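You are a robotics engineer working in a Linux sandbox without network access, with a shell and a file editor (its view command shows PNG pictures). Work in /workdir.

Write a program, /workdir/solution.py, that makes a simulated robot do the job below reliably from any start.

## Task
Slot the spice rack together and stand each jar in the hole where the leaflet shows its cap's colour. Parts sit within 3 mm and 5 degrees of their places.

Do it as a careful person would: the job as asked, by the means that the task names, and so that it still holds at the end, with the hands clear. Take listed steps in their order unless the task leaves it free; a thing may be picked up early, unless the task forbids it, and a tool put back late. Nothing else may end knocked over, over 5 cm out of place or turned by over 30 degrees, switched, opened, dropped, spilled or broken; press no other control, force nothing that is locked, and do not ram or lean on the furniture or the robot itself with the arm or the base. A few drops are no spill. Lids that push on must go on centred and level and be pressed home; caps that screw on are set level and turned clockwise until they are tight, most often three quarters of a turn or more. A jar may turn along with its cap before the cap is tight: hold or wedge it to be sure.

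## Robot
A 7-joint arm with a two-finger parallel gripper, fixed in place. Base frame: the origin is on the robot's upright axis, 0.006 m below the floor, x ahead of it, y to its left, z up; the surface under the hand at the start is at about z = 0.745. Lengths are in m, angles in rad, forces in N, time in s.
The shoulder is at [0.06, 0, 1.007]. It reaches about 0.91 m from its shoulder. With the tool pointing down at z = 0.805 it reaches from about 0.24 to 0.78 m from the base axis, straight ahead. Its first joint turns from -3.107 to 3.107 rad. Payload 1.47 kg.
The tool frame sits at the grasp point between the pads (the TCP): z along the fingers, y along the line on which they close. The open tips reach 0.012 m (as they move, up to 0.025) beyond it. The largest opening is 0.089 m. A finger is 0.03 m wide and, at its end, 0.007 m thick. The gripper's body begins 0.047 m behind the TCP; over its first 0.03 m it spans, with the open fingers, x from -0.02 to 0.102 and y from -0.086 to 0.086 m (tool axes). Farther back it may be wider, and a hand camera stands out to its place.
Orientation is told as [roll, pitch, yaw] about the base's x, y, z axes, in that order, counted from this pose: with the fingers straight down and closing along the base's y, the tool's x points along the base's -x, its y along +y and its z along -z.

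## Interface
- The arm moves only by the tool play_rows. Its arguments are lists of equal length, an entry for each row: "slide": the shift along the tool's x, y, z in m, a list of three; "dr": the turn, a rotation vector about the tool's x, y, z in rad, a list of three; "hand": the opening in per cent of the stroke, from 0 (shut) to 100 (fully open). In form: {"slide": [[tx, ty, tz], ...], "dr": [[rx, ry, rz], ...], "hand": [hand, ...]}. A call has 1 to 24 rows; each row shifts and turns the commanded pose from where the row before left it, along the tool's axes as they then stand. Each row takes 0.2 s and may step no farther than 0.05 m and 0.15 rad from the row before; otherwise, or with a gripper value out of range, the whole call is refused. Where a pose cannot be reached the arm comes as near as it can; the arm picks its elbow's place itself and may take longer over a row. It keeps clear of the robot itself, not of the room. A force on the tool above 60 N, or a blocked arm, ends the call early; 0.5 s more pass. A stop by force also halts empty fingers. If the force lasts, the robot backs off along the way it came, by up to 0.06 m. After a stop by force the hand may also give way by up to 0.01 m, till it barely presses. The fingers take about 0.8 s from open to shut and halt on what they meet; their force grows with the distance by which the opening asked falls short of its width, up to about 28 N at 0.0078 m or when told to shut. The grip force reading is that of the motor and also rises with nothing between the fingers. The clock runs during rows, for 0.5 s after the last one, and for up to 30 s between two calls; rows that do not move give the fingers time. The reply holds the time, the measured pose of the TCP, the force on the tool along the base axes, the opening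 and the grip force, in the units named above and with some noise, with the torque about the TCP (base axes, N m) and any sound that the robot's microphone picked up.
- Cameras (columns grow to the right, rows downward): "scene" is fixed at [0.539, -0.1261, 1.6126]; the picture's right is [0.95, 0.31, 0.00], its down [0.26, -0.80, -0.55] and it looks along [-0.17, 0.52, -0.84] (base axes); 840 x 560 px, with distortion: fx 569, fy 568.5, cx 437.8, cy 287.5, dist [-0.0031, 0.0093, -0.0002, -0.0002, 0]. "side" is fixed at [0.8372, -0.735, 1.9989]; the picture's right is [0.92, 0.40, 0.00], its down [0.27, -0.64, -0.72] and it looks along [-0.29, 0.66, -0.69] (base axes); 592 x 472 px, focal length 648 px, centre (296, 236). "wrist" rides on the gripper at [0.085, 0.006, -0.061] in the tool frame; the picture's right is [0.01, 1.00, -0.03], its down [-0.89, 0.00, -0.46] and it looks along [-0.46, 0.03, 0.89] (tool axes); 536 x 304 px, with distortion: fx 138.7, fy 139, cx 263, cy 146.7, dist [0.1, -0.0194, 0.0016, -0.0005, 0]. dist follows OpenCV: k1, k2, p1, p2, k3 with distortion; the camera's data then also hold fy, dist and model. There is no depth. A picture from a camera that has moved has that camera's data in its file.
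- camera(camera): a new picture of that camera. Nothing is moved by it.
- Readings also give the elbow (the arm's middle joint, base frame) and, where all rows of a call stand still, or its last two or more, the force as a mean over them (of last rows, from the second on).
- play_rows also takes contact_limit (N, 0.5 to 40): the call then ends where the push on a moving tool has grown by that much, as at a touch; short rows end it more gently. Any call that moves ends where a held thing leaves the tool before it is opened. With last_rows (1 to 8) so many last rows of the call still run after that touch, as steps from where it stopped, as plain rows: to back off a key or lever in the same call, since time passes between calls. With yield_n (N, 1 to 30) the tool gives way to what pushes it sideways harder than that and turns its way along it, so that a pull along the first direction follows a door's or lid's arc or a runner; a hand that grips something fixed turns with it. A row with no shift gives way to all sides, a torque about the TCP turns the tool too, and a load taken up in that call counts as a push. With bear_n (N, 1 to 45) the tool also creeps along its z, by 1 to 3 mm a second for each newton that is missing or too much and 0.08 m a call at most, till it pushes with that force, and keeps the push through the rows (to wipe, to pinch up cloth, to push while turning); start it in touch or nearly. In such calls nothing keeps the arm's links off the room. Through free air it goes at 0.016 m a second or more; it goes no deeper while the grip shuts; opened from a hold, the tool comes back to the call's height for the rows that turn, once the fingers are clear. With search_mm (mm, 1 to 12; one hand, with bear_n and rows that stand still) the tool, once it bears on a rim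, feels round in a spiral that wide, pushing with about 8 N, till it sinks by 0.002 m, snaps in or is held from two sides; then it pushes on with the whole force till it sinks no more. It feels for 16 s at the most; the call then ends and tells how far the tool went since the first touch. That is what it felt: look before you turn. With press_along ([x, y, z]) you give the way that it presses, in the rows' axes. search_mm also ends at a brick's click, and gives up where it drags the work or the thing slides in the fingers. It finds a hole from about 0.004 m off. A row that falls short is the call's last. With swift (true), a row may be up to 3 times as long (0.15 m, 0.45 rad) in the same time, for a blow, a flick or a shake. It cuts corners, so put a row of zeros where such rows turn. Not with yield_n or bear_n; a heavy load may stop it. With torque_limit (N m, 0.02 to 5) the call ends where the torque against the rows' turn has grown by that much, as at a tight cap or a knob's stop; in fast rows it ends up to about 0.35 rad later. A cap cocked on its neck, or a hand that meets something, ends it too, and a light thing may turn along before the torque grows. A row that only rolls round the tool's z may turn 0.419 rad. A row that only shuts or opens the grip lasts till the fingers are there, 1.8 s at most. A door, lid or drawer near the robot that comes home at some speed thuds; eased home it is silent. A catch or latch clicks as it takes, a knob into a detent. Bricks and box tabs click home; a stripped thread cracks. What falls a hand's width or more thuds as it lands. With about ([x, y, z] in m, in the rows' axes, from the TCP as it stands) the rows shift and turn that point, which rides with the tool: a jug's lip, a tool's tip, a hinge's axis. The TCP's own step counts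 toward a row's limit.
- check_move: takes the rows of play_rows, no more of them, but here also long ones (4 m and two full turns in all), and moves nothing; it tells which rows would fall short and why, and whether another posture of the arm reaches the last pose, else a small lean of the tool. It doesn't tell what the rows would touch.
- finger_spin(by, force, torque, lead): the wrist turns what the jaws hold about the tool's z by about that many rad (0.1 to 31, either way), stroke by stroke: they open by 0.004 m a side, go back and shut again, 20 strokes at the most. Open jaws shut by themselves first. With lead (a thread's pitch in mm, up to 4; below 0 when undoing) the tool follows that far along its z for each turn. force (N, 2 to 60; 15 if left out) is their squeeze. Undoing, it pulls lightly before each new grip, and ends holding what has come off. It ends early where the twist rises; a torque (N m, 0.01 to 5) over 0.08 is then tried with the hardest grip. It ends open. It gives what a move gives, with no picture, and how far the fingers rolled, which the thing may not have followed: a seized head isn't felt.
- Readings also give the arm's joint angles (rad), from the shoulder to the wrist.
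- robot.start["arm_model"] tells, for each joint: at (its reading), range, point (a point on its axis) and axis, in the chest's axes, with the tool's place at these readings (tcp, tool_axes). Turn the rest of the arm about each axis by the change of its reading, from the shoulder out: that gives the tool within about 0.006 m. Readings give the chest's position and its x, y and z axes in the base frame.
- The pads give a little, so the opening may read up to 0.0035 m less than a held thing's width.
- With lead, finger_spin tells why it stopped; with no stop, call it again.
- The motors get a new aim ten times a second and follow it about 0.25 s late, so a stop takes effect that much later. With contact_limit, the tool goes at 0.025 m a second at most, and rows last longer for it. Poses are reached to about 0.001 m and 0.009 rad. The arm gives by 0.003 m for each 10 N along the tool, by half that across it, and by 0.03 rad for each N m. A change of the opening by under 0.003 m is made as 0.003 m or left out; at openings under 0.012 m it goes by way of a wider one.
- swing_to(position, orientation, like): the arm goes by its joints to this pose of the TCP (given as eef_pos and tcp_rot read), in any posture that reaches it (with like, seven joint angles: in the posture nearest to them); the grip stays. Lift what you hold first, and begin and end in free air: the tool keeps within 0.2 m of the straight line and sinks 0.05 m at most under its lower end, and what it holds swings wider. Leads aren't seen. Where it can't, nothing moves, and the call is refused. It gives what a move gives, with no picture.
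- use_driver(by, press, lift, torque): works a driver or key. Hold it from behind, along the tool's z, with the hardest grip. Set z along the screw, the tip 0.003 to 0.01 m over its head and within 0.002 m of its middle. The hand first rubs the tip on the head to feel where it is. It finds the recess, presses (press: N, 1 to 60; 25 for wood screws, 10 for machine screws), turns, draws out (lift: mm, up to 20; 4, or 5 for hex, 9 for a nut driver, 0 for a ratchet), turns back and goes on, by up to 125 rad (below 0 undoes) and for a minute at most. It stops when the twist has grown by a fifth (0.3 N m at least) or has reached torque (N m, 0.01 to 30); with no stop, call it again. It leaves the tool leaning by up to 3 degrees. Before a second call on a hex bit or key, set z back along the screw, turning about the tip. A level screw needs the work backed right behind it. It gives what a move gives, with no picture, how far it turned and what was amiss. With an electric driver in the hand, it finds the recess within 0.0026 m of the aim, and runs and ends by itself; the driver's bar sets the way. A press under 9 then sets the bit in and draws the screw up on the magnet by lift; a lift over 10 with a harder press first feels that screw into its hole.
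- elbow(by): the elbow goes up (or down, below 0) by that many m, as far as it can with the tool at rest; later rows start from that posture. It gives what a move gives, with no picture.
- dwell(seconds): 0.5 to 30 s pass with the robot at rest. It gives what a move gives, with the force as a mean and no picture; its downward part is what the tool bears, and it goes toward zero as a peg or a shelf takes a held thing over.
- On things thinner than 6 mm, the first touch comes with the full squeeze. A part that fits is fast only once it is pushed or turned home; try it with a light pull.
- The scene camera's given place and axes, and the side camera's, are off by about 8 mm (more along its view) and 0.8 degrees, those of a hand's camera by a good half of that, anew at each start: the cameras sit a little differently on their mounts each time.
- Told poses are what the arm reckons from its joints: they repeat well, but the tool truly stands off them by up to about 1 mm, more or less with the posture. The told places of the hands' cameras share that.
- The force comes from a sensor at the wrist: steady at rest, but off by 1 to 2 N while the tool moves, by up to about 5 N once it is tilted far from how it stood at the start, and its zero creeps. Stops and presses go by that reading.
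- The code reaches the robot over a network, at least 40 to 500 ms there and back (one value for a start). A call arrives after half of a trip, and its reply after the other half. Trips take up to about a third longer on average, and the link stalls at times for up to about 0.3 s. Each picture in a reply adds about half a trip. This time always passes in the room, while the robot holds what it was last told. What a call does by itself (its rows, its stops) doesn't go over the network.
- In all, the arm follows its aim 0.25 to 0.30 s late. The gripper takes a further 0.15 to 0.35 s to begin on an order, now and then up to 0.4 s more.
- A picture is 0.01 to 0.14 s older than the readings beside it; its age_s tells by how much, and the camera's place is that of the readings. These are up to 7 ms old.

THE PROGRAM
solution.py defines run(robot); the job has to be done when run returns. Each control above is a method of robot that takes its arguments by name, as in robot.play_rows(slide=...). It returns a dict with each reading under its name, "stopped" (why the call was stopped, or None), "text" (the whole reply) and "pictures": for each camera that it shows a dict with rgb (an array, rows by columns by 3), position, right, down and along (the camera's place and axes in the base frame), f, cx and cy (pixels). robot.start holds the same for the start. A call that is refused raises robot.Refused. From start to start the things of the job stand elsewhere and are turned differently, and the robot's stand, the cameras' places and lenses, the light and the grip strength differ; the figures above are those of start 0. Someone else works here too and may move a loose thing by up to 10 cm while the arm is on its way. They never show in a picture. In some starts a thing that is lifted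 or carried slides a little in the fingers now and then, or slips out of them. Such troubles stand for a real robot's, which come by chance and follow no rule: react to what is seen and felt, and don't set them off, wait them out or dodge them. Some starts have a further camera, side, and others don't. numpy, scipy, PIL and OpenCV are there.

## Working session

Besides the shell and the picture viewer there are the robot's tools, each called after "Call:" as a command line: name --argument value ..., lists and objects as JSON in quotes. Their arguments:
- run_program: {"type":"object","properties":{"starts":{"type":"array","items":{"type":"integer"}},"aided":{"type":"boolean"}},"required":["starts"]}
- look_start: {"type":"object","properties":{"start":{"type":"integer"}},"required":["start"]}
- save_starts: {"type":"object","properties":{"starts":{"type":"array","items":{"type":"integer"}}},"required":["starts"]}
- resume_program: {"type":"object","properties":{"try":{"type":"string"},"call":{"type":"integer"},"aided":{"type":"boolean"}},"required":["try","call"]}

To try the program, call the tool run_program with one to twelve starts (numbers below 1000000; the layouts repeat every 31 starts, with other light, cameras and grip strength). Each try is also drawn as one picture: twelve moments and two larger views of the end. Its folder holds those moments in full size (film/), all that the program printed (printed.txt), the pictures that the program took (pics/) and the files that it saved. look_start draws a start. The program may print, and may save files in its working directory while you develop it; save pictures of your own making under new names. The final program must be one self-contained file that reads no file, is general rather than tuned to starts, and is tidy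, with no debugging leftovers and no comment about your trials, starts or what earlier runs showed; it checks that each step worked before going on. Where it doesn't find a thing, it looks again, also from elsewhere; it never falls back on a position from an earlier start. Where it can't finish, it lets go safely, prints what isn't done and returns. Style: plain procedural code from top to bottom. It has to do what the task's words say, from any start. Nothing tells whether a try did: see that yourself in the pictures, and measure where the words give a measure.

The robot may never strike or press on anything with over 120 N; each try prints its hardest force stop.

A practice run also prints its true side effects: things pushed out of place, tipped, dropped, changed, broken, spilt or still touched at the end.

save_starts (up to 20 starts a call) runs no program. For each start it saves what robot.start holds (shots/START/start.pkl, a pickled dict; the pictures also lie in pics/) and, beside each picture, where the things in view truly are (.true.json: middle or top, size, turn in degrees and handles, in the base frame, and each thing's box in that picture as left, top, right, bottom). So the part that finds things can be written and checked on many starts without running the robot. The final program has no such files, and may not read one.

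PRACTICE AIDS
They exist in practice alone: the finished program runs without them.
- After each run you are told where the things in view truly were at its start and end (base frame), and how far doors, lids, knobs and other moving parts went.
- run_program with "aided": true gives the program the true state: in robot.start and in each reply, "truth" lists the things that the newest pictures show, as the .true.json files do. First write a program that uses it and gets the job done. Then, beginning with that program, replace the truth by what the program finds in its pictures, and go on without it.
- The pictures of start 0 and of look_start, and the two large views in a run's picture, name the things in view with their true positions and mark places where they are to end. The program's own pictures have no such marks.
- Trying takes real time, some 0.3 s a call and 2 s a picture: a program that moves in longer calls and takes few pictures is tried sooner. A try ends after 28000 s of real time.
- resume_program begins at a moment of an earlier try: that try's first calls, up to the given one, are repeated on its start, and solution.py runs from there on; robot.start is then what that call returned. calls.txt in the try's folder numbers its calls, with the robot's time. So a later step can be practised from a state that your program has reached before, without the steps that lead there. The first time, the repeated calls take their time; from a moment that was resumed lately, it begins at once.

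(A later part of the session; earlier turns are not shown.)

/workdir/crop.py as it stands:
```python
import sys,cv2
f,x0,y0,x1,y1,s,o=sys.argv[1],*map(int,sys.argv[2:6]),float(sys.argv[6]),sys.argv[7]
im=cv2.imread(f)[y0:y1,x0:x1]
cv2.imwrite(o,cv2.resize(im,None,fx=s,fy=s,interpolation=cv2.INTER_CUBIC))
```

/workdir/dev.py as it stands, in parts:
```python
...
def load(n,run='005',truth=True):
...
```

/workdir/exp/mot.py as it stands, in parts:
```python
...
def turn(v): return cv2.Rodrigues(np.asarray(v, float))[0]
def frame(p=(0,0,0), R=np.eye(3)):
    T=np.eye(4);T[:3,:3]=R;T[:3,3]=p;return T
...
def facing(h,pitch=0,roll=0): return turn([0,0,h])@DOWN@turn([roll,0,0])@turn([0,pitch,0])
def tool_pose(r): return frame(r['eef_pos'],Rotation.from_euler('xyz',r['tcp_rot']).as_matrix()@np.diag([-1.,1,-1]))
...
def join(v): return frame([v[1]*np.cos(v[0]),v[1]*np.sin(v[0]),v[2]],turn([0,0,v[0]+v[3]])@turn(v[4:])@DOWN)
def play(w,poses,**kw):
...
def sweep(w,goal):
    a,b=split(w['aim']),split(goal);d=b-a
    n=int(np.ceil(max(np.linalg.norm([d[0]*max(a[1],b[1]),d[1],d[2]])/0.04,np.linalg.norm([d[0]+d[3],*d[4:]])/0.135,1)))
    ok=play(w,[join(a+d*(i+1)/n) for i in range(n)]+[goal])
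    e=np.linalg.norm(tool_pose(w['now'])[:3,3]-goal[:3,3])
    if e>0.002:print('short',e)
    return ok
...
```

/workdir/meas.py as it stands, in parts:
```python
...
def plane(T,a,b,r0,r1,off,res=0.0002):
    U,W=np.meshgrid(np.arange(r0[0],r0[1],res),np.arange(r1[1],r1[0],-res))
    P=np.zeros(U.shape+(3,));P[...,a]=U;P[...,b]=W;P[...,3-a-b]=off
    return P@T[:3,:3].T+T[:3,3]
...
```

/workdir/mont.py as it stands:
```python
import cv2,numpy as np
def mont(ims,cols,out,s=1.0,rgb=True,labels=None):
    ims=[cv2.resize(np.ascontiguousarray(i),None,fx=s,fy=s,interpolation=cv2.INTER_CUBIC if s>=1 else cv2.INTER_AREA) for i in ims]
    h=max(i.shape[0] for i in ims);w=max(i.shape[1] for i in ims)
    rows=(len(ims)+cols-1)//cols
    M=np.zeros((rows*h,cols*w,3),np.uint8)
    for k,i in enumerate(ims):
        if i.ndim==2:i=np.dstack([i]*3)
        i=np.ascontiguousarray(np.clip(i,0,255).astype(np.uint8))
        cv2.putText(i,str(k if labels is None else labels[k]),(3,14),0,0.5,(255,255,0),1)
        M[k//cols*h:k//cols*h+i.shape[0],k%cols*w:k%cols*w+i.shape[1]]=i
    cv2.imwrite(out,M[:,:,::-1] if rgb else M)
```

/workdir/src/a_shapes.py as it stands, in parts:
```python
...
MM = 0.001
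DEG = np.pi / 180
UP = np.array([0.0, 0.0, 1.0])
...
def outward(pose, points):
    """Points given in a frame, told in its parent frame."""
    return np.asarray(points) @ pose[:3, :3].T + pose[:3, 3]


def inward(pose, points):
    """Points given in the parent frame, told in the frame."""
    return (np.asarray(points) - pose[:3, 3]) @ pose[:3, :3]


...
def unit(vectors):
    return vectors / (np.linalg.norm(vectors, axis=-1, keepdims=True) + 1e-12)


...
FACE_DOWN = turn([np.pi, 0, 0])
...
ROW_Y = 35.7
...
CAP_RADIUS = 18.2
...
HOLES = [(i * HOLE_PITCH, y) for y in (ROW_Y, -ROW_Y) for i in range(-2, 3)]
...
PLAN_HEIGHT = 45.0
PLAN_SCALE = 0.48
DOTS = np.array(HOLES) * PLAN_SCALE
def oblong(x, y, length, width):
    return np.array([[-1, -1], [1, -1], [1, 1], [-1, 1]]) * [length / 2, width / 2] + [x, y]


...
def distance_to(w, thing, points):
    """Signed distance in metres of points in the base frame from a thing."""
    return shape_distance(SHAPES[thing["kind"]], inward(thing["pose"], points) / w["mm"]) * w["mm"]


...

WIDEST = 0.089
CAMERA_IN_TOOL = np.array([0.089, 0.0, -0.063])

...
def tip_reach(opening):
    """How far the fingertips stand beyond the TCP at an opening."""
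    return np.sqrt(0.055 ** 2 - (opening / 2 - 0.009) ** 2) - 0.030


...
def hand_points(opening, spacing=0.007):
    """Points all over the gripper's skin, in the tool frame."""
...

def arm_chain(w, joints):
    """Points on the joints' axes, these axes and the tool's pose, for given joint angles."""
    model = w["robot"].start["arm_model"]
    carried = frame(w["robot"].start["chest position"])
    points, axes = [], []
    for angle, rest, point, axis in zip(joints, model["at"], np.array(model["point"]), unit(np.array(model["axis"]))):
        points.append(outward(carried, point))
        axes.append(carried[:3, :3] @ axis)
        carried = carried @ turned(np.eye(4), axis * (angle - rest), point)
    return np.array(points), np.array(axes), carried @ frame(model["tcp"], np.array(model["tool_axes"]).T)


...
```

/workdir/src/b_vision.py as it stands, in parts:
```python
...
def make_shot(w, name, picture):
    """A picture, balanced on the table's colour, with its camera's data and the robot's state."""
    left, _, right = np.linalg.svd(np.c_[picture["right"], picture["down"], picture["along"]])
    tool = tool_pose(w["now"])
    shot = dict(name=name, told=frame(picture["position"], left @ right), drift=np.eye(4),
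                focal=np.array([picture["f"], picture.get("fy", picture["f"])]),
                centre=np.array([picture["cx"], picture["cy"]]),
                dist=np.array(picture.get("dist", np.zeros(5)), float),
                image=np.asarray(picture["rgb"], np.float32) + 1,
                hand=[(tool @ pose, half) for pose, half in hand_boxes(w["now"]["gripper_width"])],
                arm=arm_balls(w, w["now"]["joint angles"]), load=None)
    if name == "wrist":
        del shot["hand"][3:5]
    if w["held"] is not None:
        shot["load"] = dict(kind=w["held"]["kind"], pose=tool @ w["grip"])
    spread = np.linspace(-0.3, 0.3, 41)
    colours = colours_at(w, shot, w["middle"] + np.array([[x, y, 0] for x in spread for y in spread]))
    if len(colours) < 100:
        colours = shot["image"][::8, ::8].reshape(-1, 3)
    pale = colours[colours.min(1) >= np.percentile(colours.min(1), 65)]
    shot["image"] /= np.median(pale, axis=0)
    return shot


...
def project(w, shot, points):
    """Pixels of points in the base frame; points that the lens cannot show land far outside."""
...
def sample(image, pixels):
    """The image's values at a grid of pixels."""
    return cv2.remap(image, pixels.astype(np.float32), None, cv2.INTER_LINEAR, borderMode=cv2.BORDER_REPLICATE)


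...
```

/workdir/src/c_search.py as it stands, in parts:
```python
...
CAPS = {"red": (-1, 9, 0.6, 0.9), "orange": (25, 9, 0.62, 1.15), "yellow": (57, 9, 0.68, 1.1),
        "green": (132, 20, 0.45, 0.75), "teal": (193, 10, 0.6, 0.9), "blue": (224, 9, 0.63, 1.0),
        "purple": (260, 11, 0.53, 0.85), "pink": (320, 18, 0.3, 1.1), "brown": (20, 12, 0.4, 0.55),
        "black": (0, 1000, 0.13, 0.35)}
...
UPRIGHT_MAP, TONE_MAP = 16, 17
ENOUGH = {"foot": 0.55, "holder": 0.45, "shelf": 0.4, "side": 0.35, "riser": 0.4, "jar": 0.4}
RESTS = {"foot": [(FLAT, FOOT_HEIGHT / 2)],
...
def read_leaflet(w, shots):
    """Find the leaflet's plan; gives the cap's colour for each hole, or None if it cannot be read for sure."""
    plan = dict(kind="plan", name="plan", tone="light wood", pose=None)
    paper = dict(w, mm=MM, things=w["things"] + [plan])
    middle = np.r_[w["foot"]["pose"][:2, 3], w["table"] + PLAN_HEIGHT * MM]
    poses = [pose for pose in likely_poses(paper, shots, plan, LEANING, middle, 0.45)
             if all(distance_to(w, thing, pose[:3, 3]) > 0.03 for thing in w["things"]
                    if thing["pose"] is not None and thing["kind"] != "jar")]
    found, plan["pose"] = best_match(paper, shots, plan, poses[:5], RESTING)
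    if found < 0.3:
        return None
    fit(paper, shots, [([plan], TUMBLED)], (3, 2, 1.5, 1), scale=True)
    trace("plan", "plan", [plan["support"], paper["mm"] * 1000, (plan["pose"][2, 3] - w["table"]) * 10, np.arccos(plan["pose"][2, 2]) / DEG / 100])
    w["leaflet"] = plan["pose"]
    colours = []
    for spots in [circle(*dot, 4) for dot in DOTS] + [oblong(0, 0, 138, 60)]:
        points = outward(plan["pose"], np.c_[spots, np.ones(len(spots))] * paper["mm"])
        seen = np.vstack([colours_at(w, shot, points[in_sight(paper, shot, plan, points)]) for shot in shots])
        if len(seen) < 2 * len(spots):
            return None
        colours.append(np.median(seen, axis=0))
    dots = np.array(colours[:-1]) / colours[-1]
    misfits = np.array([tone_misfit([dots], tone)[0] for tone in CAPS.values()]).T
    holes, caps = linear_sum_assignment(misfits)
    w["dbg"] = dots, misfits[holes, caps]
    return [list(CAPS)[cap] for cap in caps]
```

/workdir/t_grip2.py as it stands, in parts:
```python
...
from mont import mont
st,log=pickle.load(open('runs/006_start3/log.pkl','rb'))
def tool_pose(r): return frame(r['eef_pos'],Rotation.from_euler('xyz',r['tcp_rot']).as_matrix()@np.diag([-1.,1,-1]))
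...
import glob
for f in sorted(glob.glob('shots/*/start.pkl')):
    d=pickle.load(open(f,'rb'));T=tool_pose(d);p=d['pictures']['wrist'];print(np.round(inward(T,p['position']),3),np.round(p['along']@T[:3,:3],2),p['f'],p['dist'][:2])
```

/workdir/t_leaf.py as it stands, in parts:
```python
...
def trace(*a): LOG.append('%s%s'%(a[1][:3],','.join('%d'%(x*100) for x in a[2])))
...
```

View /workdir/v/a.png

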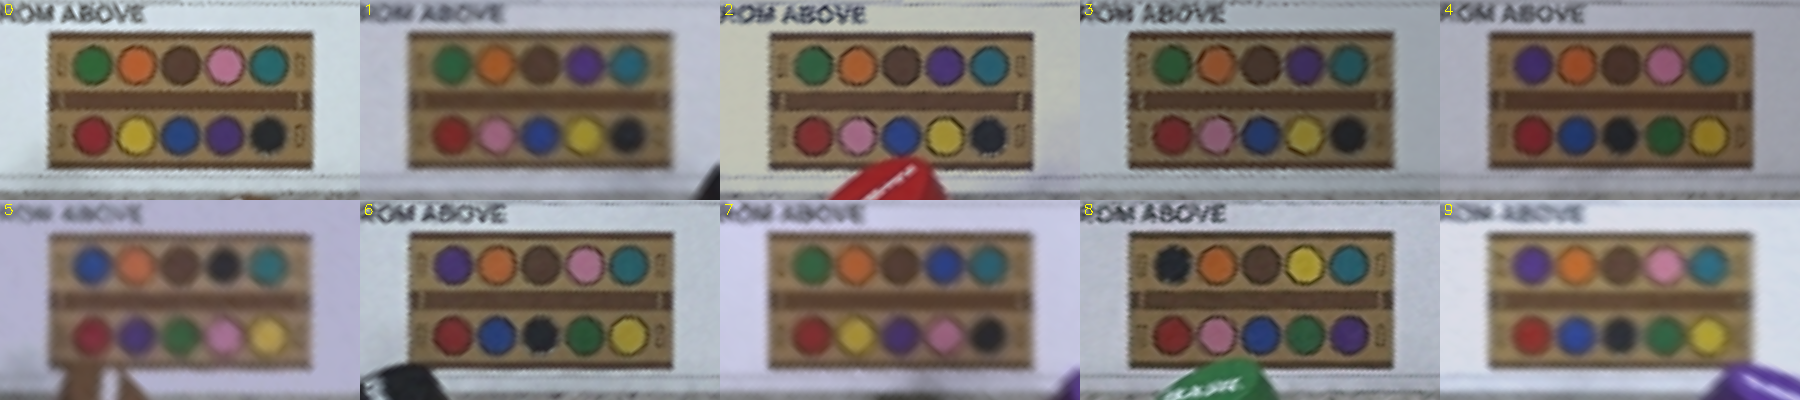

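```bash
cd /workdir && python3 - <<'E'
s=open('src/c_search.py').read()
s=s.replace('''    if found < 0.3:
        return None''','''    if found < ENOUGH["plan"]:
        return None''').replace('"jar": 0.4}','"jar": 0.4, "plan": 0.6}')
s=s.replace('''    trace("plan", "plan", [plan["support"], paper["mm"] * 1000, (plan["pose"][2, 3] - w["table"]) * 10, np.arccos(plan["pose"][2, 2]) / DEG / 100])
''','')
s=s.replace('dots = np.array(colours[:-1]) / colours[-1]','dots = 1.5 * np.array(colours[:-1]) / colours[-1]  # against the paper; print is duller than the caps')
s=s.replace('''    w["dbg"] = dots, misfits[holes, caps]
    return [list(CAPS)[cap] for cap in caps]''','''    return [list(CAPS)[cap] for cap in caps] if misfits[holes, caps].max() < 9 else None''')
s=s.replace('oblong(0, 0, 138, 60)','oblong(0, 0, 142, 60)')
open('src/c_search.py','w').write(s)
E
sed -i 's/PLAN_SCALE = 0.48/PLAN_SCALE = 0.49/' src/a_shapes.py
ls runs exp; cat solution.py | tail -32; head -c 5000 runs/006*/printed.txt
python3 -c "
import pickle,numpy as np
np.set_printoptions(suppress=True,precision=3)
s=pickle.load(open('shots/1/start.pkl','rb'));print(list(s));m=s['arm_model']
for k in m:print(k,np.array(m[k]).tolist())"
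```

```text
exp:
base.py
e1.py
mot.py
survey.py

runs:
002_start0
003_start0
004_start0
005_start1
005_start10
005_start11
005_start13
005_start15
005_start2
005_start3
005_start6
005_start7
005_start9
006_start3
def play(w,poses,**kw):
    for k in range(0,len(poses),24):
        ch=poses[k:k+24]
        st=[np.linalg.inv(a)@b for a,b in zip([w['aim']]+ch,ch)]
        w['now']=w['robot'].play_rows(slide=[s[:3,3].tolist() for s in st],dr=[Rotation.from_matrix(s[:3,:3]).as_rotvec().tolist() for s in st],hand=[w['hand']]*len(ch),**kw)
        w['aim']=ch[-1]
        if w['now']['stopped']:
            print('STOP',w['now']['stopped'][:80]);w['aim']=tool_pose(w['now']);return False
    return True
def sweep(w,goal):
    a,b=split(w['aim']),split(goal);d=b-a
    n=int(np.ceil(max(np.linalg.norm([d[0]*max(a[1],b[1]),d[1],d[2]])/0.04,np.linalg.norm([d[0]+d[3],*d[4:]])/0.135,1)))
    ok=play(w,[join(a+d*(i+1)/n) for i in range(n)]+[goal])
    e=np.linalg.norm(tool_pose(w['now'])[:3,3]-goal[:3,3])
    if e>0.002:print('short',e)
    return ok
def shot(w,cam):
    r=w['robot'].camera(camera=cam)
    return dict(name=cam,pic=r['pictures'][cam],now={k:v for k,v in w['now'].items() if k not in('pictures','truth')},truth=r.get('truth'))
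def aimed(c,R,h):
    al=R@np.array([-0.46,0,0.89])
    return frame(np.array(c)+al*h/al[2]-R@np.array([0.085,0,-0.061]),R)
def run(robot):
    w=dict(robot=robot,now=robot.start,aim=tool_pose(robot.start),hand=100)
    log=[]
    eye=np.array(robot.start['pictures']['scene']['position'])
    p=np.array([0.42,0.22,1.12]);d=p-eye;hd=np.arctan2(d[1],d[0]);el=np.arctan2(-d[2],np.hypot(*d[:2]))
    for R,hand in [(facing(hd,-el),100),(facing(hd,-el),45),(facing(hd,-el),7),(facing(hd-np.pi/2,0,-el),45)]:
        w['hand']=hand
        sweep(w,frame(p,R));w['now']=robot.dwell(seconds=1)
        log.append(shot(w,'scene'));log.append(shot(w,'wrist'))
    pickle.dump((robot.start,log),open('log.pkl','wb'))
['stopped', 'text', 'time', 'eef_pos', 'tcp_rot', 'ft_force', 'moment', 'gripper_width', 'gripper_force', 'joint angles', 'elbow', 'chest position', 'chest axes', 'pictures', 'arm_model']
at [1.67796, -0.22427, 0.02129, 2.19353, 0.00489, 1.17216, -1.44461]
range [[-3.05433, 3.05433], [-2.02458, 2.05949], [-3.05433, 3.05433], [-0.05236, 3.15905], [-3.05433, 3.05433], [-1.65806, 3.10669], [-3.05433, 3.05433]]
point [[0.06, 0.0, 0.0], [0.06, 0.0, 0.0], [0.067, -0.0648, 0.2857], [0.0604, -0.014, 0.2973], [0.0165, 0.3289, 0.2358], [0.0165, 0.3289, 0.2358], [0.007, 0.4043, 0.1388]]
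axis [[0.0, 0.0, 1.0], [-0.9943, -0.107, 0.0], [0.0238, -0.2211, 0.975], [-0.9918, -0.1276, -0.0047], [-0.1158, 0.9143, -0.3881], [-0.9921, -0.1257, -0.0002], [0.0002, 0.0, -1.0]]
slides [False, False, False, False, False, False, False]
tcp [0.007, 0.4043, -0.011]
tool_axes [[-1.0, 0.0, -0.0002], [0.0, 1.0, 0.0], [0.0002, 0.0, -1.0]]
```

```bash
cd /workdir && wc runs/00[234]*/printed.txt; head -c 4500 runs/004*/printed.txt
```

```text
   47  1128  7698 runs/002_start0/printed.txt
  108  1750 12599 runs/003_start0/printed.txt
   31   815  4674 runs/004_start0/printed.txt
  186  3693 24971 total
go [0.33 0.4  0.93] err [ 0.2  0.3 -1.1] [-0.0006  0.0019  0.0006] None 5.0 [1.07, 0.084, -0.096, 2.054, 0.01, 1.007, 0.668] []
go [0.44 0.17 1.15] err [-1.  -0.6 -0.4] [-0.0044  0.0007  0.0016] None 133.3 [0.871, -0.192, -0.387, 1.703, -0.075, 1.618, -1.4] []
go [0.44 0.17 1.15] err [0.7 0.7 0.7] [ 0.0038 -0.002  -0.0003] None 135.3 [0.876, -0.192, -0.829, 1.871, 0.73, 1.644, -1.85] []
go [0.44 0.17 1.15] err [-0.3 -0.8  0.2] [ 0.0019  0.0006 -0.0014] None 139.3 [0.89, -0.192, -0.408, 1.7, -0.073, 1.618, -1.396] []
go [0.44 0.17 1.15] err [ 0.3  1.4 -0.7] [-0.001  -0.0003 -0.0014] None 141.4 [0.878, -0.195, -0.826, 1.874, 0.726, 1.639, -1.845] []
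go [0.44 0.17 1.15] err [-0.3 -1.3  1. ] [ 0.0021 -0.0067 -0.0054] None 146.6 [0.546, -0.182, -0.11, 1.707, -0.021, 1.607, 0.127] []
go [0.44 0.17 1.15] err [ 0.1  0.6 -1.2] [-0.0012  0.007   0.0056] None 148.6 [0.429, -0.127, -0.443, 1.857, 0.794, 1.714, -0.33] []
go [0.363 0.41  0.9  ] err [ 1.1 -0.4  0.6] [0.0019 0.0006 0.0016] None 153.8 [0.763, 0.206, 0.18, 1.99, -0.045, 0.949, 0.661] []
go [0.363 0.41  0.8  ] err [0.4 0.6 0.5] [-0.0027 -0.005  -0.0054] None 155.8 [0.827, 0.375, 0.113, 2.073, -0.072, 0.696, 0.691] []
down 157.6 [0.363, 0.4107, 0.7865] [-0.3, 0.2, 0.6] [0.03, -0.03, 0.0] 0.0 stopped in row 6: the force on the tool changed by as much as was asked; the commanded pose now lies on the row's line, as far along as the tool got ["joints allow a turn about the tool's z of", 'stopped in row 6']
rest 158.8 [0.3631, 0.4105, 0.7865] [-0.5, -0.2, 0.2] [0.01, -0.05, 0.01] 0.0 None ['mean force', "joints allow a turn about the tool's z of"]
up6 159.8 [0.363, 0.4104, 0.7929] [-0.3, -0.2, -0.1] [0.03, -0.04, 0.01] 0.0 None ["joints allow a turn about the tool's z of"]
down 162.3 [0.3632, 0.4106, 0.7867] [-0.2, 0.0, 0.4] [0.0, -0.04, 0.01] 0.0 stopped in row 9: the force on the tool changed by as much as was asked; the commanded pose now lies on the row's line, as far along as the tool got ["joints allow a turn about the tool's z of", 'stopped in row 9']
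rest 163.6 [0.3632, 0.4106, 0.7867] [-0.4, 0.0, 0.1] [0.0, -0.05, 0.01] 0.0 None ['mean force', "joints allow a turn about the tool's z of"]
up6 164.6 [0.3632, 0.4105, 0.7928] [-0.2, -0.1, -0.1] [0.02, -0.02, 0.01] 0.0 None ["joints allow a turn about the tool's z of"]
down 168.1 [0.3631, 0.4105, 0.7866] [-0.3, -0.1, 0.3] [0.01, -0.05, 0.0] 0.0 stopped in row 14: the force on the tool changed by as much as was asked; the commanded pose now lies on the row's line, as far along as the tool got ["joints allow a turn about the tool's z of", 'stopped in row 14']
rest 169.4 [0.3631, 0.4105, 0.7866] [-0.4, -0.2, 0.1] [0.03, -0.06, 0.01] 0.0 None ['mean force', "joints allow a turn about the tool's z of"]
up6 170.4 [0.363, 0.4105, 0.7929] [-0.3, -0.1, -0.2] [0.01, -0.05, 0.01] 0.0 None ["joints allow a turn about the tool's z of"]
bear 173.3 [0.364, 0.4116, 0.7865] [-0.6, -0.2, 5.2] [0.0, 0.02, 0.02] 0.0 None ['mean force', "joints allow a turn about the tool's z of"]
rest 174.5 [0.3641, 0.4116, 0.7865] [-0.6, -0.2, 5.2] [0.01, 0.04, 0.03] 0.0 None ['mean force', "joints allow a turn about the tool's z of"]
bear slide 176.3 [0.3681, 0.4119, 0.7865] [-1.4, 0.5, 5.4] [0.01, 0.05, 0.02] 0.0 None ["joints allow a turn about the tool's z of"]
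up6 177.4 [0.3681, 0.4105, 0.7902] [-0.4, -0.1, 0.0] [0.02, -0.06, 0.0] 0.0 None ["joints allow a turn about the tool's z of"]
dn1 178.6 [0.368, 0.4105, 0.7892] [-0.3, -0.2, 0.0] [0.02, -0.04, 0.0] 0.0 None ['mean force', "joints allow a turn about the tool's z of"]
dn1 179.9 [0.3682, 0.4106, 0.7882] [-0.4, -0.2, 0.0] [0.02, -0.05, 0.01] 0.0 None ['mean force', "joints allow a turn about the tool's z of"]
dn1 181.1 [0.368, 0.4104, 0.7871] [-0.2, -0.2, -0.1] [0.02, -0.02, 0.01] 0.0 None ['mean force', "joints allow a turn about the tool's z of"]
dn1 183.1 [0.3682, 0.4106, 0.7865] [-1.0, -1.2, 5.7] [-0.03, 0.07, 0.01] 0.0 None ['mean force', "joints allow a turn about the tool's z of"]
dn1 184.4 [0.3683, 0.4109, 0.7865] [-0.6, -0.7, 4.4] [-0.03, 0.03, 0.02] 0.0 None ['mean force', "joints allow a turn about the tool's z of"]
dn1 185.6 [0.3686, 0.4115, 0.7865] [-1.0, -1.1, 6.1] [-0.03, 0.04, 0.02] 0.0 None ['mean force', "joints allow a turn about the tool's z of"]
dn1 186.9 [0.3686, 0.4115, 0.7866] [-0.9, -0.5, 7.2] [-0.03, 0.06, 0.01] 0.0 None ['mean force', "joints allow a turn about the tool's z of"]
dn1 188.1 [0.3686, 0.4115, 0.7865] [-1.5, -1.3, 9.1] [-0.05, 0.09, 0.02] 0.0 None ['mean force'
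```

```bash
cd /workdir && cat exp/mot.py > solution.py && cat >> solution.py <<'E'
def run(robot):
    import os
    print(os.getcwd(), os.path.exists('/workdir/dev.py'))
    np.set_printoptions(suppress=True,linewidth=200,precision=2)
    w=dict(robot=robot,now=robot.start,aim=tool_pose(robot.start),hand=100)
    g=frame([0.36,0.38,0.95],facing(1.3));sweep(w,g)
    def err():
        T=tool_pose(w['now']);return np.r_[(T-g)[:3,3]*1000,np.degrees(Rotation.from_matrix(T[:3,:3]@g[:3,:3].T).as_rotvec())]
    for name,f in [('x',lambda k:frame(g[:3,3]+[k*.00025,0,0],g[:3,:3])),('yaw',lambda k:frame(g[:3,3],turn([0,0,np.radians(k*.1)])@g[:3,:3])),('z',lambda k:frame(g[:3,3]+[0,0,-k*.002],g[:3,:3]))]:
        E=[]
        for k in list(range(11))+list(range(9,-1,-1)):
            play(w,[f(k),f(k)]);E.append(err())
        print(name);
        for r in np.array(E).T: print(' '.join('%.2f'%v for v in r))
    for lim in (0.5,1,1.5,2):
        c=0
        for i in range(4):
            w['aim']=tool_pose(w['now']);play(w,[g,g])
            play(w,[frame(g[:3,3]-[0,0,0.004*k],g[:3,:3]) for k in range(1,9)],contact_limit=lim);c+=bool(w['now']['stopped'])
        print(lim,c,w['now']['ft_force'],w['now']['moment'])
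E
```

```text
(no output)
```

Call:
run_program --starts '[1]' --aided true

```text
start 1: the program ran to its end; ended at 116 s after 96 calls; force stops 0; side effects: none; picture: runs/007_start1/film.png
truly, at the start (base frame, m): spice rack foot middle [0.333, 0.508, 0.744], turned -48.0 degrees; stepped side middle [0.092, 0.535, 0.794], turned 133.0 degrees; jar holder middle [0.053, 0.687, 0.754], turned -134.0 degrees; stepped side middle [0.196, 0.633, 0.794], turned 133.0 degrees; jar holder middle [0.178, 0.37, 0.754], turned -48.0 degrees; riser board middle [0.22, 0.405, 0.773], turned 129.0 degrees; step shelf middle [0.108, 0.627, 0.754], turned 50.0 degrees; basil jar middle [0.295, 0.236, 0.784], turned -124.0 degrees; chilli jar middle [0.394, 0.118, 0.776], turned -115.0 degrees; cumin jar middle [0.539, 0.486, 0.776], turned 68.0 degrees; garlic jar middle [0.482, 0.422, 0.784], turned 78.0 degrees; ginger jar middle [0.432, 0.301, 0.784], turned -36.0 degrees; paprika jar middle [0.607, 0.393, 0.776], turned 26.0 degrees; turmeric jar middle [0.385, 0.333, 0.784], turned 66.0 degrees; salt jar middle [0.403, 0.224, 0.784], turned -38.0 degrees; sumac jar middle [0.357, 0.268, 0.784], turned 174.0 degrees
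truly, at the end (base frame, m): spice rack foot middle [0.333, 0.508, 0.744], turned -48.0 degrees; stepped side middle [0.092, 0.535, 0.794], turned 133.0 degrees; jar holder middle [0.053, 0.687, 0.754], turned -134.0 degrees; stepped side middle [0.196, 0.633, 0.794], turned 133.0 degrees; jar holder middle [0.178, 0.37, 0.754], turned -48.0 degrees; riser board middle [0.22, 0.405, 0.773], turned 129.0 degrees; step shelf middle [0.108, 0.627, 0.754], turned 50.0 degrees; basil jar middle [0.295, 0.236, 0.784], turned -124.0 degrees; chilli jar middle [0.394, 0.118, 0.776], turned -115.0 degrees; cumin jar middle [0.539, 0.486, 0.776], turned 68.0 degrees; garlic jar middle [0.482, 0.422, 0.784], turned 78.0 degrees; ginger jar middle [0.432, 0.301, 0.784], turned -36.0 degrees; paprika jar middle [0.607, 0.393, 0.776], turned 26.0 degrees; turmeric jar middle [0.385, 0.333, 0.784], turned 66.0 degrees; salt jar middle [0.403, 0.224, 0.784], turned -38.0 degrees; sumac jar middle [0.357, 0.268, 0.784], turned 174.0 degrees
0 -0.50 -0.40 -0.30 -0.30 -0.30 -0.30 -0.30 -0.30 -0.40 -0.40 -0.40 -0.30 -0.40 -0.40
-0.30 -0.30 -0.30 -0.30 -0.50 -0.50 -0.50 -0.50 -0.40 -0.40 -0.40 -0.40 -0.40 -0.40 -0.30 -0.30 -0.30 -0.30 -0.50 -0.50 -0.50
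-0.05 -0.05 -0.05 -0.05 -0.05 -0.05 -0.05 -0.05 -0.05 -0.05 -0.05 -0.05 -0.05 -0.05 -0.05 -0.05 -0.05 -0.05 -0.05 -0.05 -0.05
0.25 0.25 0.25 0.25 0.25 0.25 0.25 0.25 0.25 0.25 0.25 0.25 0.25 0.25 0.25 0.25 0.25 0.25 0.25 0.25 0.25
0.03 0.03 0.03 0.03 0.03 0.03 0.03 0.03 0.03 0.03 0.03 0.03 0.03 0.03 0.03 0.03 0.03 0.03 0.03 0.03 0.03
yaw
-0.30 -0.30 -0.30 -0.30 -0.30 -0.30 -0.30 -0.30 -0.30 -0.30 -0.30 -0.30 -0.30 -0.30 -0.30 -0.30 -0.30 -0.30 -0.30 -0.30 -0.30
-0.40 -0.40 -0.40 -0.40 -0.40 -0.40 -0.40 -0.40 -0.40 -0.40 -0.40 -0.40 -0.40 -0.40 -0.40 -0.40 -0.40 -0.40 -0.40 -0.40 -0.40
-0.50 -0.50 -0.50 -0.50 -0.50 -0.50 -0.50 -0.50 -0.50 -0.50 -0.50 -0.50 -0.50 -0.50 -0.50 -0.50 -0.50 -0.50 -0.50 -0.50 -0.50
-0.05 -0.05 -0.05 -0.05 -0.01 -0.01 -0.01 -0.01 -0.01 -0.07 -0.07 -0.07 -0.07 -0.07 -0.07 -0.07 -0.07 -0.07 -0.05 -0.05 -0.05
0.25 0.25 0.25 0.25 0.18 0.18 0.18 0.18 0.18 0.20 0.20 0.20 0.20 0.20 0.20 0.20 0.20 0.20 0.25 0.25 0.25
0.03 0.03 0.03 0.03 0.49 0.49 0.49 0.49 0.49 1.01 1.01 1.01 1.01 0.49 0.49 0.49 0.49 0.49 0.03 0.03 0.03
z
-0.30 -0.20 -0.30 -0.10 0.00 -0.20 -0.10 0.00 0.00 -0.10 -0.10 -0.10 -0.20 0.10 -0.20 -0.10 -0.10 -0.20 0.00 0.00 0.00
-0.40 -0.20 -0.60 -0.40 -0.50 -0.30 -0.20 -0.40 -0.30 -0.40 -0.30 -0.40 -0.50 -0.50 -0.50 -0.30 -0.40 -0.30 -0.50 -0.20 -0.40
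-0.50 -2.70 -4.70 -6.60 -8.30 -10.50 -12.70 -14.70 -15.50 -18.20 -20.40 -18.00 -16.10 -14.30 -12.20 -10.40 -8.20 -6.00 -4.30 -2.20 -0.30
-0.05 -0.05 -0.05 -0.05 -0.05 -0.05 -0.05 -0.05 -0.05 -0.05 -0.05 -0.05 -0.05 -0.05 -0.05 -0.05 -0.05 -0.05 -0.05 -0.05 -0.05
0.25 0.25 0.25 0.25 0.25 0.25 0.25 0.25 0.25 0.25 0.25 0.25 0.25 0.25 0.25 0.25 0.25 0.25 0.25 0.25 0.25
0.03 0.03 0.03 0.03 0.03 0.03 0.03 0.03 0.03 0.03 0.03 0.03 0.03 0.03 0.03 0.03 0.03 0.03 0.03 0.03 0.03
STOP stopped in row 5: the force on the tool changed by as much as was asked; the com
STOP stopped in row 3: the force on the tool changed by as much as was asked; the com
STOP stopped in row 5: the force on the tool changed by as much as was asked; the com
STOP stopped in row 4: the force on the tool changed by as much as was asked; the com
0.5 4 [-0.4, 0.1, 0.1] [-0.01, -0.05, -0.01]
1 0 [-0.4, 0.2, 0.2] [-0.03, -0.06, 0.0]
1.5 0 [-0.3, 0.3, 0.3] [-0.04, -0.04, 0.0]
2 0 [-0.1, 0.3, 0.3] [-0.05, -0.01, 0.0]
```

```bash
cd /workdir && head -5 runs/007_start1/printed.txt; head -8 runs/007_start1/calls.txt; ls runs/007_start1
```

```text
/workdir/runs/007_start1 True
x
-0.20 -0.20 -0.20 -0.20 0.70 0.70 0.70 0.70 1.90 1.80 1.80 1.80 1.80 1.80 0.70 0.80 0.80 0.80 -0.50 -0.30 -0.30
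-0.50 -0.50 -0.50 -0.50 -0.50 -0.50 -0.50 -0.50 -0.40 -0.30 -0.30 -0.30 -0.30 -0.30 -0.30 -0.40 -0.40 -0.40 -0.30 -0.40 -0.40
-0.30 -0.30 -0.30 -0.30 -0.50 -0.50 -0.50 -0.50 -0.40 -0.40 -0.40 -0.40 -0.40 -0.40 -0.30 -0.30 -0.30 -0.30 -0.50 -0.50 -0.50
1 3.6 s play_rows
2 4.6 s play_rows
3 5.6 s play_rows
4 6.7 s play_rows
5 7.7 s play_rows
6 8.7 s play_rows
7 9.7 s play_rows
8 10.7 s play_rows
calls.txt
film
film.png
pics
printed.txt
solution.py
```

```bash
cd /workdir && python3 - <<'E'
import pickle,numpy as np
st,L=pickle.load(open('runs/006_start3/log.pkl','rb'))
print([l['now']['gripper_width'] for l in L[::2]])
s=open('src/a_shapes.py').read()
a=s.index('def arm_chain')
s=s[:a]+'''def wrist_place(tool, elbow):
    top = outward(tool, -HAND_LENGTH * UP)
    return top + WRIST_OFFSET * unit(tool[:3, :3] @ (inward(tool, elbow) * [1, 1, 0]))


def shoulder_place(towards):
    return 0.06 * unit(towards * [1, 1, 0]) + SHOULDER_HEIGHT * UP


def elbow_place(tool):
    """Where the raised elbow stands for a tool pose; None if the arm cannot take that pose with ease."""
    elbow = (SHOULDER_HEIGHT + UPPER_ARM) * UP
    for _ in range(4):
        wrist = wrist_place(tool, elbow)
        shoulder = shoulder_place(wrist)
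        stretch, way = np.linalg.norm(wrist - shoulder), unit(wrist - shoulder)
        along = np.clip((stretch ** 2 + UPPER_ARM ** 2 - FOREARM ** 2) / (2 * stretch), -UPPER_ARM, UPPER_ARM)
        elbow = shoulder + along * way + np.sqrt(UPPER_ARM ** 2 - along ** 2) * unit(UP - way[2] * way)
    wrist_bent = np.linalg.norm(inward(tool, elbow)[:2]) > WRIST_OFFSET + 0.03
    return elbow if wrist_bent and 0.17 < stretch < UPPER_ARM + FOREARM - 0.006 else None


def arm_balls(tool, elbow):
    """Centres and radii of balls that cover the arm from its base to its flange."""
    wrist, flange = wrist_place(tool, elbow), outward(tool, -0.18 * UP)
    shoulder = shoulder_place(wrist)
    chain = [shoulder - 0.25 * UP, shoulder, np.array(elbow), wrist, outward(tool, -HAND_LENGTH * UP), flange]
    centres = np.vstack([np.linspace(a, b, 2 + int(np.linalg.norm(b - a) / 0.04)) for a, b in zip(chain, chain[1:])])
    return centres, np.minimum(0.045 + 0.14 * np.linalg.norm(centres - flange, axis=1), 0.1)
'''
s=s.replace('''WIDEST = 0.089
''','''SHOULDER_HEIGHT = 1.007
UPPER_ARM = 0.2977
FOREARM = 0.3512
WRIST_OFFSET = 0.076
HAND_LENGTH = 0.247
WIDEST = 0.089
''')
open('src/a_shapes.py','w').write(s)
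s=open('src/b_vision.py').read()
s=s.replace('arm_balls(w, w["now"]["joint angles"])','arm_balls(tool, w["now"]["elbow"])')
open('src/b_vision.py','w').write(s)
import glob
for f in glob.glob('shots/*/start.pkl'):
    s=pickle.load(open(f,'rb'));print(s['chest position'],s['arm_model']['point'][0],s['eef_pos'],s['tcp_rot'],np.round(s['pictures']['scene']['position'],2))
E
cat > t_x.py <<'E'
exec(open('dev.py').read())
st,L=pickle.load(open('runs/005_start3/log.pkl','rb'))
for l in L: print(l['now']['elbow'],elbow_place(tool_pose(l['now'])),l['now']['joint angles'])
E
python3 t_x.py
```

```text
[0.0888, 0.0395, 0.0056, 0.0395]
[0.0001, -0.0001, 1.0068] [0.06, 0.0, 0.0] [0.2917, 0.3548, 1.0837] [0.0, 0.0, 0.0] [ 0.62 -0.17  1.43]
[-0.0, -0.0, 1.0069] [0.06, 0.0, 0.0] [0.16, 0.3456, 1.0742] [0.0, 0.002, 0.0] [ 0.44 -0.14  1.6 ]
[-0.0001, 0.0, 1.0069] [0.06, 0.0, 0.0] [0.3738, 0.1168, 1.0581] [0.0, 0.0, 0.0] [0.22 0.69 1.62]
[0.0001, -0.0, 1.007] [0.06, 0.0, 0.0] [0.3773, 0.268, 1.0636] [-0.001, -0.002, 0.003] [-0.3   0.68  1.64]
[0.0, -0.0001, 1.0069] [0.06, 0.0, 0.0] [0.4436, 0.1311, 0.9825] [0.0, 0.0, -0.002] [0.1  0.79 1.47]
[-0.0, 0.0001, 1.007] [0.06, 0.0, 0.0] [0.454, 0.0895, 1.0628] [0.0, 0.0, -0.006] [-0.47  0.64  1.84]
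[0.0003, 0.0001, 1.007] [0.06, 0.0, 0.0] [0.1234, 0.3743, 1.0424] [0.0, 0.0, 0.0] [ 0.67 -0.32  1.38]
[-0.0001, 0.0001, 1.0069] [0.06, 0.0, 0.0] [0.4526, 0.0966, 0.9846] [0.0, 0.0, 0.0] [-0.36  0.43  1.4 ]
[-0.0002, 0.0001, 1.007] [0.06, 0.0, 0.0] [0.1413, 0.3733, 1.0246] [0.0, 0.0, 0.002] [ 0.41 -0.22  1.57]
[-0.0, -0.0001, 1.007] [0.06, 0.0, 0.0] [0.176, 0.3781, 1.0259] [0.0, 0.0, 0.0] [ 0.48 -0.05  1.57]
[0.0001, 0.0001, 1.0068] [0.06, 0.0, 0.0] [0.0383, 0.3922, 1.0596] [0.0, 0.0, -0.002] [ 0.54 -0.13  1.61]
[0.0, -0.0, 1.007] [0.06, 0.0, 0.0] [0.19, 0.3511, 1.0879] [0.0, 0.0, 0.0] [ 0.72 -0.24  1.42]
[0.0001, 0.0, 1.0071] [0.06, 0.0, 0.0] [0.4305, 0.101, 1.0332] [0.0, 0.0, 0.0] [-0.16  1.05  1.55]
[0.0001, 0.0, 1.007] [0.06, 0.0, 0.0] [0.3991, 0.3539, 1.0369] [-0.002, 0.0, 0.0] [ 0.22 -0.51  1.54]
[0.0001, -0.0001, 1.007] [0.06, 0.0, 0.0] [0.0072, 0.4043, 0.9961] [0.0, 0.0, 0.0] [ 0.35 -0.19  1.46]
[0.1759, 0.159, 1.2299] [0.146 0.185 1.248] [0.916, 0.546, 0.086, 1.417, -0.049, 1.18, -2.149]
[0.2321, 0.1349, 1.2089] [0.214 0.16  1.22 ] [0.644, 0.649, 0.096, 1.337, 0.417, 1.22, -1.794]
[0.1831, 0.2231, 1.161] [0.163 0.236 1.2  ] [1.089, 0.848, -0.101, 0.916, -0.009, 1.428, -1.035]
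[0.1269, 0.14, 1.2613] [0.127 0.147 1.273] [1.236, 0.38, -0.335, 1.803, 0.155, 0.682, -0.021]
[0.2201, 0.2271, 1.1131] [0.203 0.235 1.168] [1.007, 1.033, -0.258, 0.602, 0.218, 1.562, 0.003]
[0.1798, 0.1929, 1.199] [0.195 0.18  1.222] [1.121, 0.71, -0.482, 1.237, 0.424, 1.265, 0.953]
[0.0781, 0.234, 1.1899] [0.12  0.221 1.235] [1.644, 0.77, -0.735, 1.361, 0.03, 1.168, 1.709]
[0.1111, 0.188, 1.2318] [0.149 0.157 1.26 ] [1.496, 0.578, -0.784, 1.58, 0.447, 1.115, 2.058]
[0.104, 0.0139, 1.3011] [0.092 0.039 1.302] [1.216, -0.031, -0.756, 2.147, -0.012, 0.721, 0.047]
[0.2048, 0.157, 1.2151] [0.223 0.12  1.233] [0.974, 0.651, -0.644, 1.3, 0.463, 1.019, -0.195]
[0.087, 0.0111, 1.303] [0.036 0.046 1.305] [1.576, -0.115, -0.548, 2.229, -0.15, 0.71, 0.216]
[0.07, 0.22, 1.208] [0.069 0.224 1.248] [1.618, 0.665, -0.4, 1.206, 0.237, 1.016, -0.023]
[0.0732, -0.2009, 1.2269] [-0.096 -0.111  1.221] [1.562, -0.909, -0.293, 2.41, -0.257, 1.571, 0.51]
```

```bash
cd /workdir && python3 - <<'E'
s=open('src/a_shapes.py').read()
s=s.replace('''def shoulder_place(towards):
    return 0.06 * unit(towards * [1, 1, 0]) + SHOULDER_HEIGHT * UP


''','').replace('SHOULDER_HEIGHT = 1.007','SHOULDER = np.array([0.06, 0.0, 1.007])').replace('(SHOULDER_HEIGHT + UPPER_ARM) * UP','SHOULDER + UPPER_ARM * UP')
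s=s.replace('        shoulder = shoulder_place(wrist)\n','').replace('    shoulder = shoulder_place(wrist)\n','')
s=s.replace('wrist - shoulder','wrist - SHOULDER').replace('= shoulder + along','= SHOULDER + along').replace('[shoulder - 0.25 * UP, shoulder,','[SHOULDER - 0.25 * UP, SHOULDER,')
open('src/a_shapes.py','w').write(s)
E
cat > t_x.py <<'E'
exec(open('dev.py').read())
st,L=pickle.load(open('runs/005_start3/log.pkl','rb'))
for l in L[:3]: print(l['now']['elbow'],elbow_place(tool_pose(l['now'])))
# front-row clearance with the back row filled
for s in (0.92,1.0,1.08):
  w=dict(mm=s*MM)
  jars=[dict(kind='jar',pose=frame(np.array([x,y,(67.5 if y>0 else 12)+42.6])*w['mm'])) for x,y in HOLES]
  boards=[dict(kind='holder',pose=frame(np.array([0,ROW_Y,94.8])*w['mm']))]
  for name,obs in (('back full, left nb',jars[:7]),('back empty',jars[5:7]+jars[8:])):
    for depth in (14,18,22,30):
      best=[]
      width=2*CAP_RADIUS*w['mm']
      P=np.vstack([hand_points(width+0.005),hand_points(width)])
      for off in (0,0.004,-0.004):
        b=[]
        for h in np.arange(0,360,10):
          T=frame(jars[7]['pose'][:3,3]+UP*(42.6*w['mm']-depth*MM+tip_reach(width)),turn(h*DEG*UP)@FACE_DOWN)@frame([off,0,0])
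          b.append((round(min(distance_to(w,o,outward(T,P)).min() for o in obs+boards)*1000,1),int(h)))
        best.append('%.1f@%d'%max(b))
      print(s,name,depth,best)
E
python3 t_x.py
```

```text
[0.1759, 0.159, 1.2299] [0.17  0.163 1.231]
[0.2321, 0.1349, 1.2089] [0.227 0.141 1.21 ]
[0.1831, 0.2231, 1.161] [0.188 0.219 1.162]
0.92 back full, left nb 14 ['2.2@330', '2.5@320', '2.5@140']
0.92 back full, left nb 18 ['1.3@330', '1.7@320', '1.7@140']
0.92 back full, left nb 22 ['-1.9@330', '-1.3@310', '-1.3@130']
0.92 back full, left nb 30 ['-4.0@340', '-1.3@310', '-2.6@230']
0.92 back empty 14 ['8.5@180', '8.5@180', '8.5@180']
0.92 back empty 18 ['8.5@180', '8.5@180', '8.5@180']
0.92 back empty 22 ['8.5@180', '8.5@180', '8.5@180']
0.92 back empty 30 ['8.5@180', '8.5@180', '8.5@180']
1.0 back full, left nb 14 ['1.9@330', '2.3@320', '2.3@140']
1.0 back full, left nb 18 ['0.7@330', '0.9@320', '0.9@140']
1.0 back full, left nb 22 ['-1.8@330', '-0.2@310', '-0.2@230']
1.0 back full, left nb 30 ['-2.1@340', '-0.2@310', '-0.2@230']
1.0 back empty 14 ['10.8@180', '10.8@180', '10.8@180']
1.0 back empty 18 ['10.8@180', '10.8@180', '10.8@180']
1.0 back empty 22 ['10.8@180', '10.8@180', '10.8@180']
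1.0 back empty 30 ['10.8@180', '10.8@180', '10.8@180']
1.08 back full, left nb 14 ['2.9@330', '3.7@320', '2.9@150']
1.08 back full, left nb 18 ['1.7@330', '2.8@320', '1.8@30']
1.08 back full, left nb 22 ['1.7@330', '2.8@320', '1.8@30']
1.08 back full, left nb 30 ['1.7@330', '2.8@320', '1.6@330']
1.08 back empty 14 ['12.7@180', '12.7@180', '12.7@180']
1.08 back empty 18 ['12.7@180', '12.7@180', '12.7@180']
1.08 back empty 22 ['12.7@180', '12.7@180', '12.7@180']
1.08 back empty 30 ['12.7@180', '12.7@180', '12.7@180']
```

```bash
cd /workdir && cat > t_x.py <<'E'
exec(open('dev.py').read())
for s in (0.92,1.0):
  w=dict(mm=s*MM)
  jars=[dict(kind='jar',pose=frame(np.array([x,y,(67.5 if y>0 else 18-6)+42.6])*w['mm'])) for x,y in HOLES]
  boards=[dict(kind='holder',pose=frame(np.array([0,ROW_Y,94.8])*w['mm']))]
  for name,obs in (('left nb',jars[:7]),('both',jars[:7]+jars[8:])):
    for depth in (16,22,28):
      best=[]
      width=2*JAR_RADIUS*w['mm']
      P=np.vstack([hand_points(width+0.004),hand_points(width)])
      for p in (0,20,35,50):
        b=[]
        for h in np.arange(0,360,10):
          T=frame(jars[7]['pose'][:3,3]+UP*(42.6*w['mm']-depth*MM+0.012),turn(h*DEG*UP)@FACE_DOWN@turn([0,p*DEG,0]))@frame([0,0,0.012-tip_reach(width)])
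          b.append((round(min(distance_to(w,o,outward(T,P)).min() for o in obs+boards)*1000,1),int(h)))
        best.append('%.1f@%d'%max(b))
      print(s,name,depth,best)
E
python3 t_x.py; python3 crop.py shots/15/pics/000_scene.png 0 0 840 560 1 v/a.png; ls shots/15/pics
python3 - <<'E'
exec(open('/workdir/dev.py').read())
from meas import plane
w,shots,T=load(1);w.update(pickle.load(open('/workdir/v/found1.pkl','rb')));w['foot']=w['things'][0]
print(read_leaflet(w,shots))
mont([np.clip(sample(shots[-1]['image'],project(w,shots[-1],plane(w['leaflet'],0,1,(-.35,.15),(-.07,.29),0,1/2400)))*170,0,255).astype(np.uint8)],1,'/workdir/v/a.png')
E
```

```text
0.92 left nb 16 ['1.3@330', '1.2@30', '-0.7@160', '2.8@160']
0.92 left nb 22 ['-2.0@330', '-0.5@150', '-0.7@160', '2.8@160']
0.92 left nb 28 ['-4.0@340', '-1.2@150', '-0.7@160', '2.8@160']
0.92 both 16 ['1.3@330', '0.2@30', '-0.7@160', '-2.2@160']
0.92 both 22 ['-2.0@330', '-1.0@150', '-1.4@160', '-3.6@170']
0.92 both 28 ['-4.0@340', '-1.3@150', '-2.9@160', '-3.6@170']
1.0 left nb 16 ['0.8@210', '2.8@30', '0.9@160', '4.6@160']
1.0 left nb 22 ['-1.9@330', '1.7@150', '0.9@160', '4.6@160']
1.0 left nb 28 ['-2.1@340', '1.7@150', '0.9@160', '4.6@160']
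1.0 both 16 ['0.8@210', '1.7@150', '0.9@160', '-2.2@160']
1.0 both 22 ['-1.9@330', '0.7@30', '-1.0@160', '-3.1@170']
1.0 both 28 ['-2.1@340', '-1.3@150', '-2.0@160', '-3.1@170']
000_scene.json
000_scene.png
000_scene.true.json
000_side.json
000_side.png
000_side.true.json
000_wrist.json
000_wrist.png
000_wrist.true.json
match plan [0.91 0.71 0.25]
['green', 'orange', 'brown', 'pink', 'teal', 'red', 'yellow', 'blue', 'purple', 'black']
```

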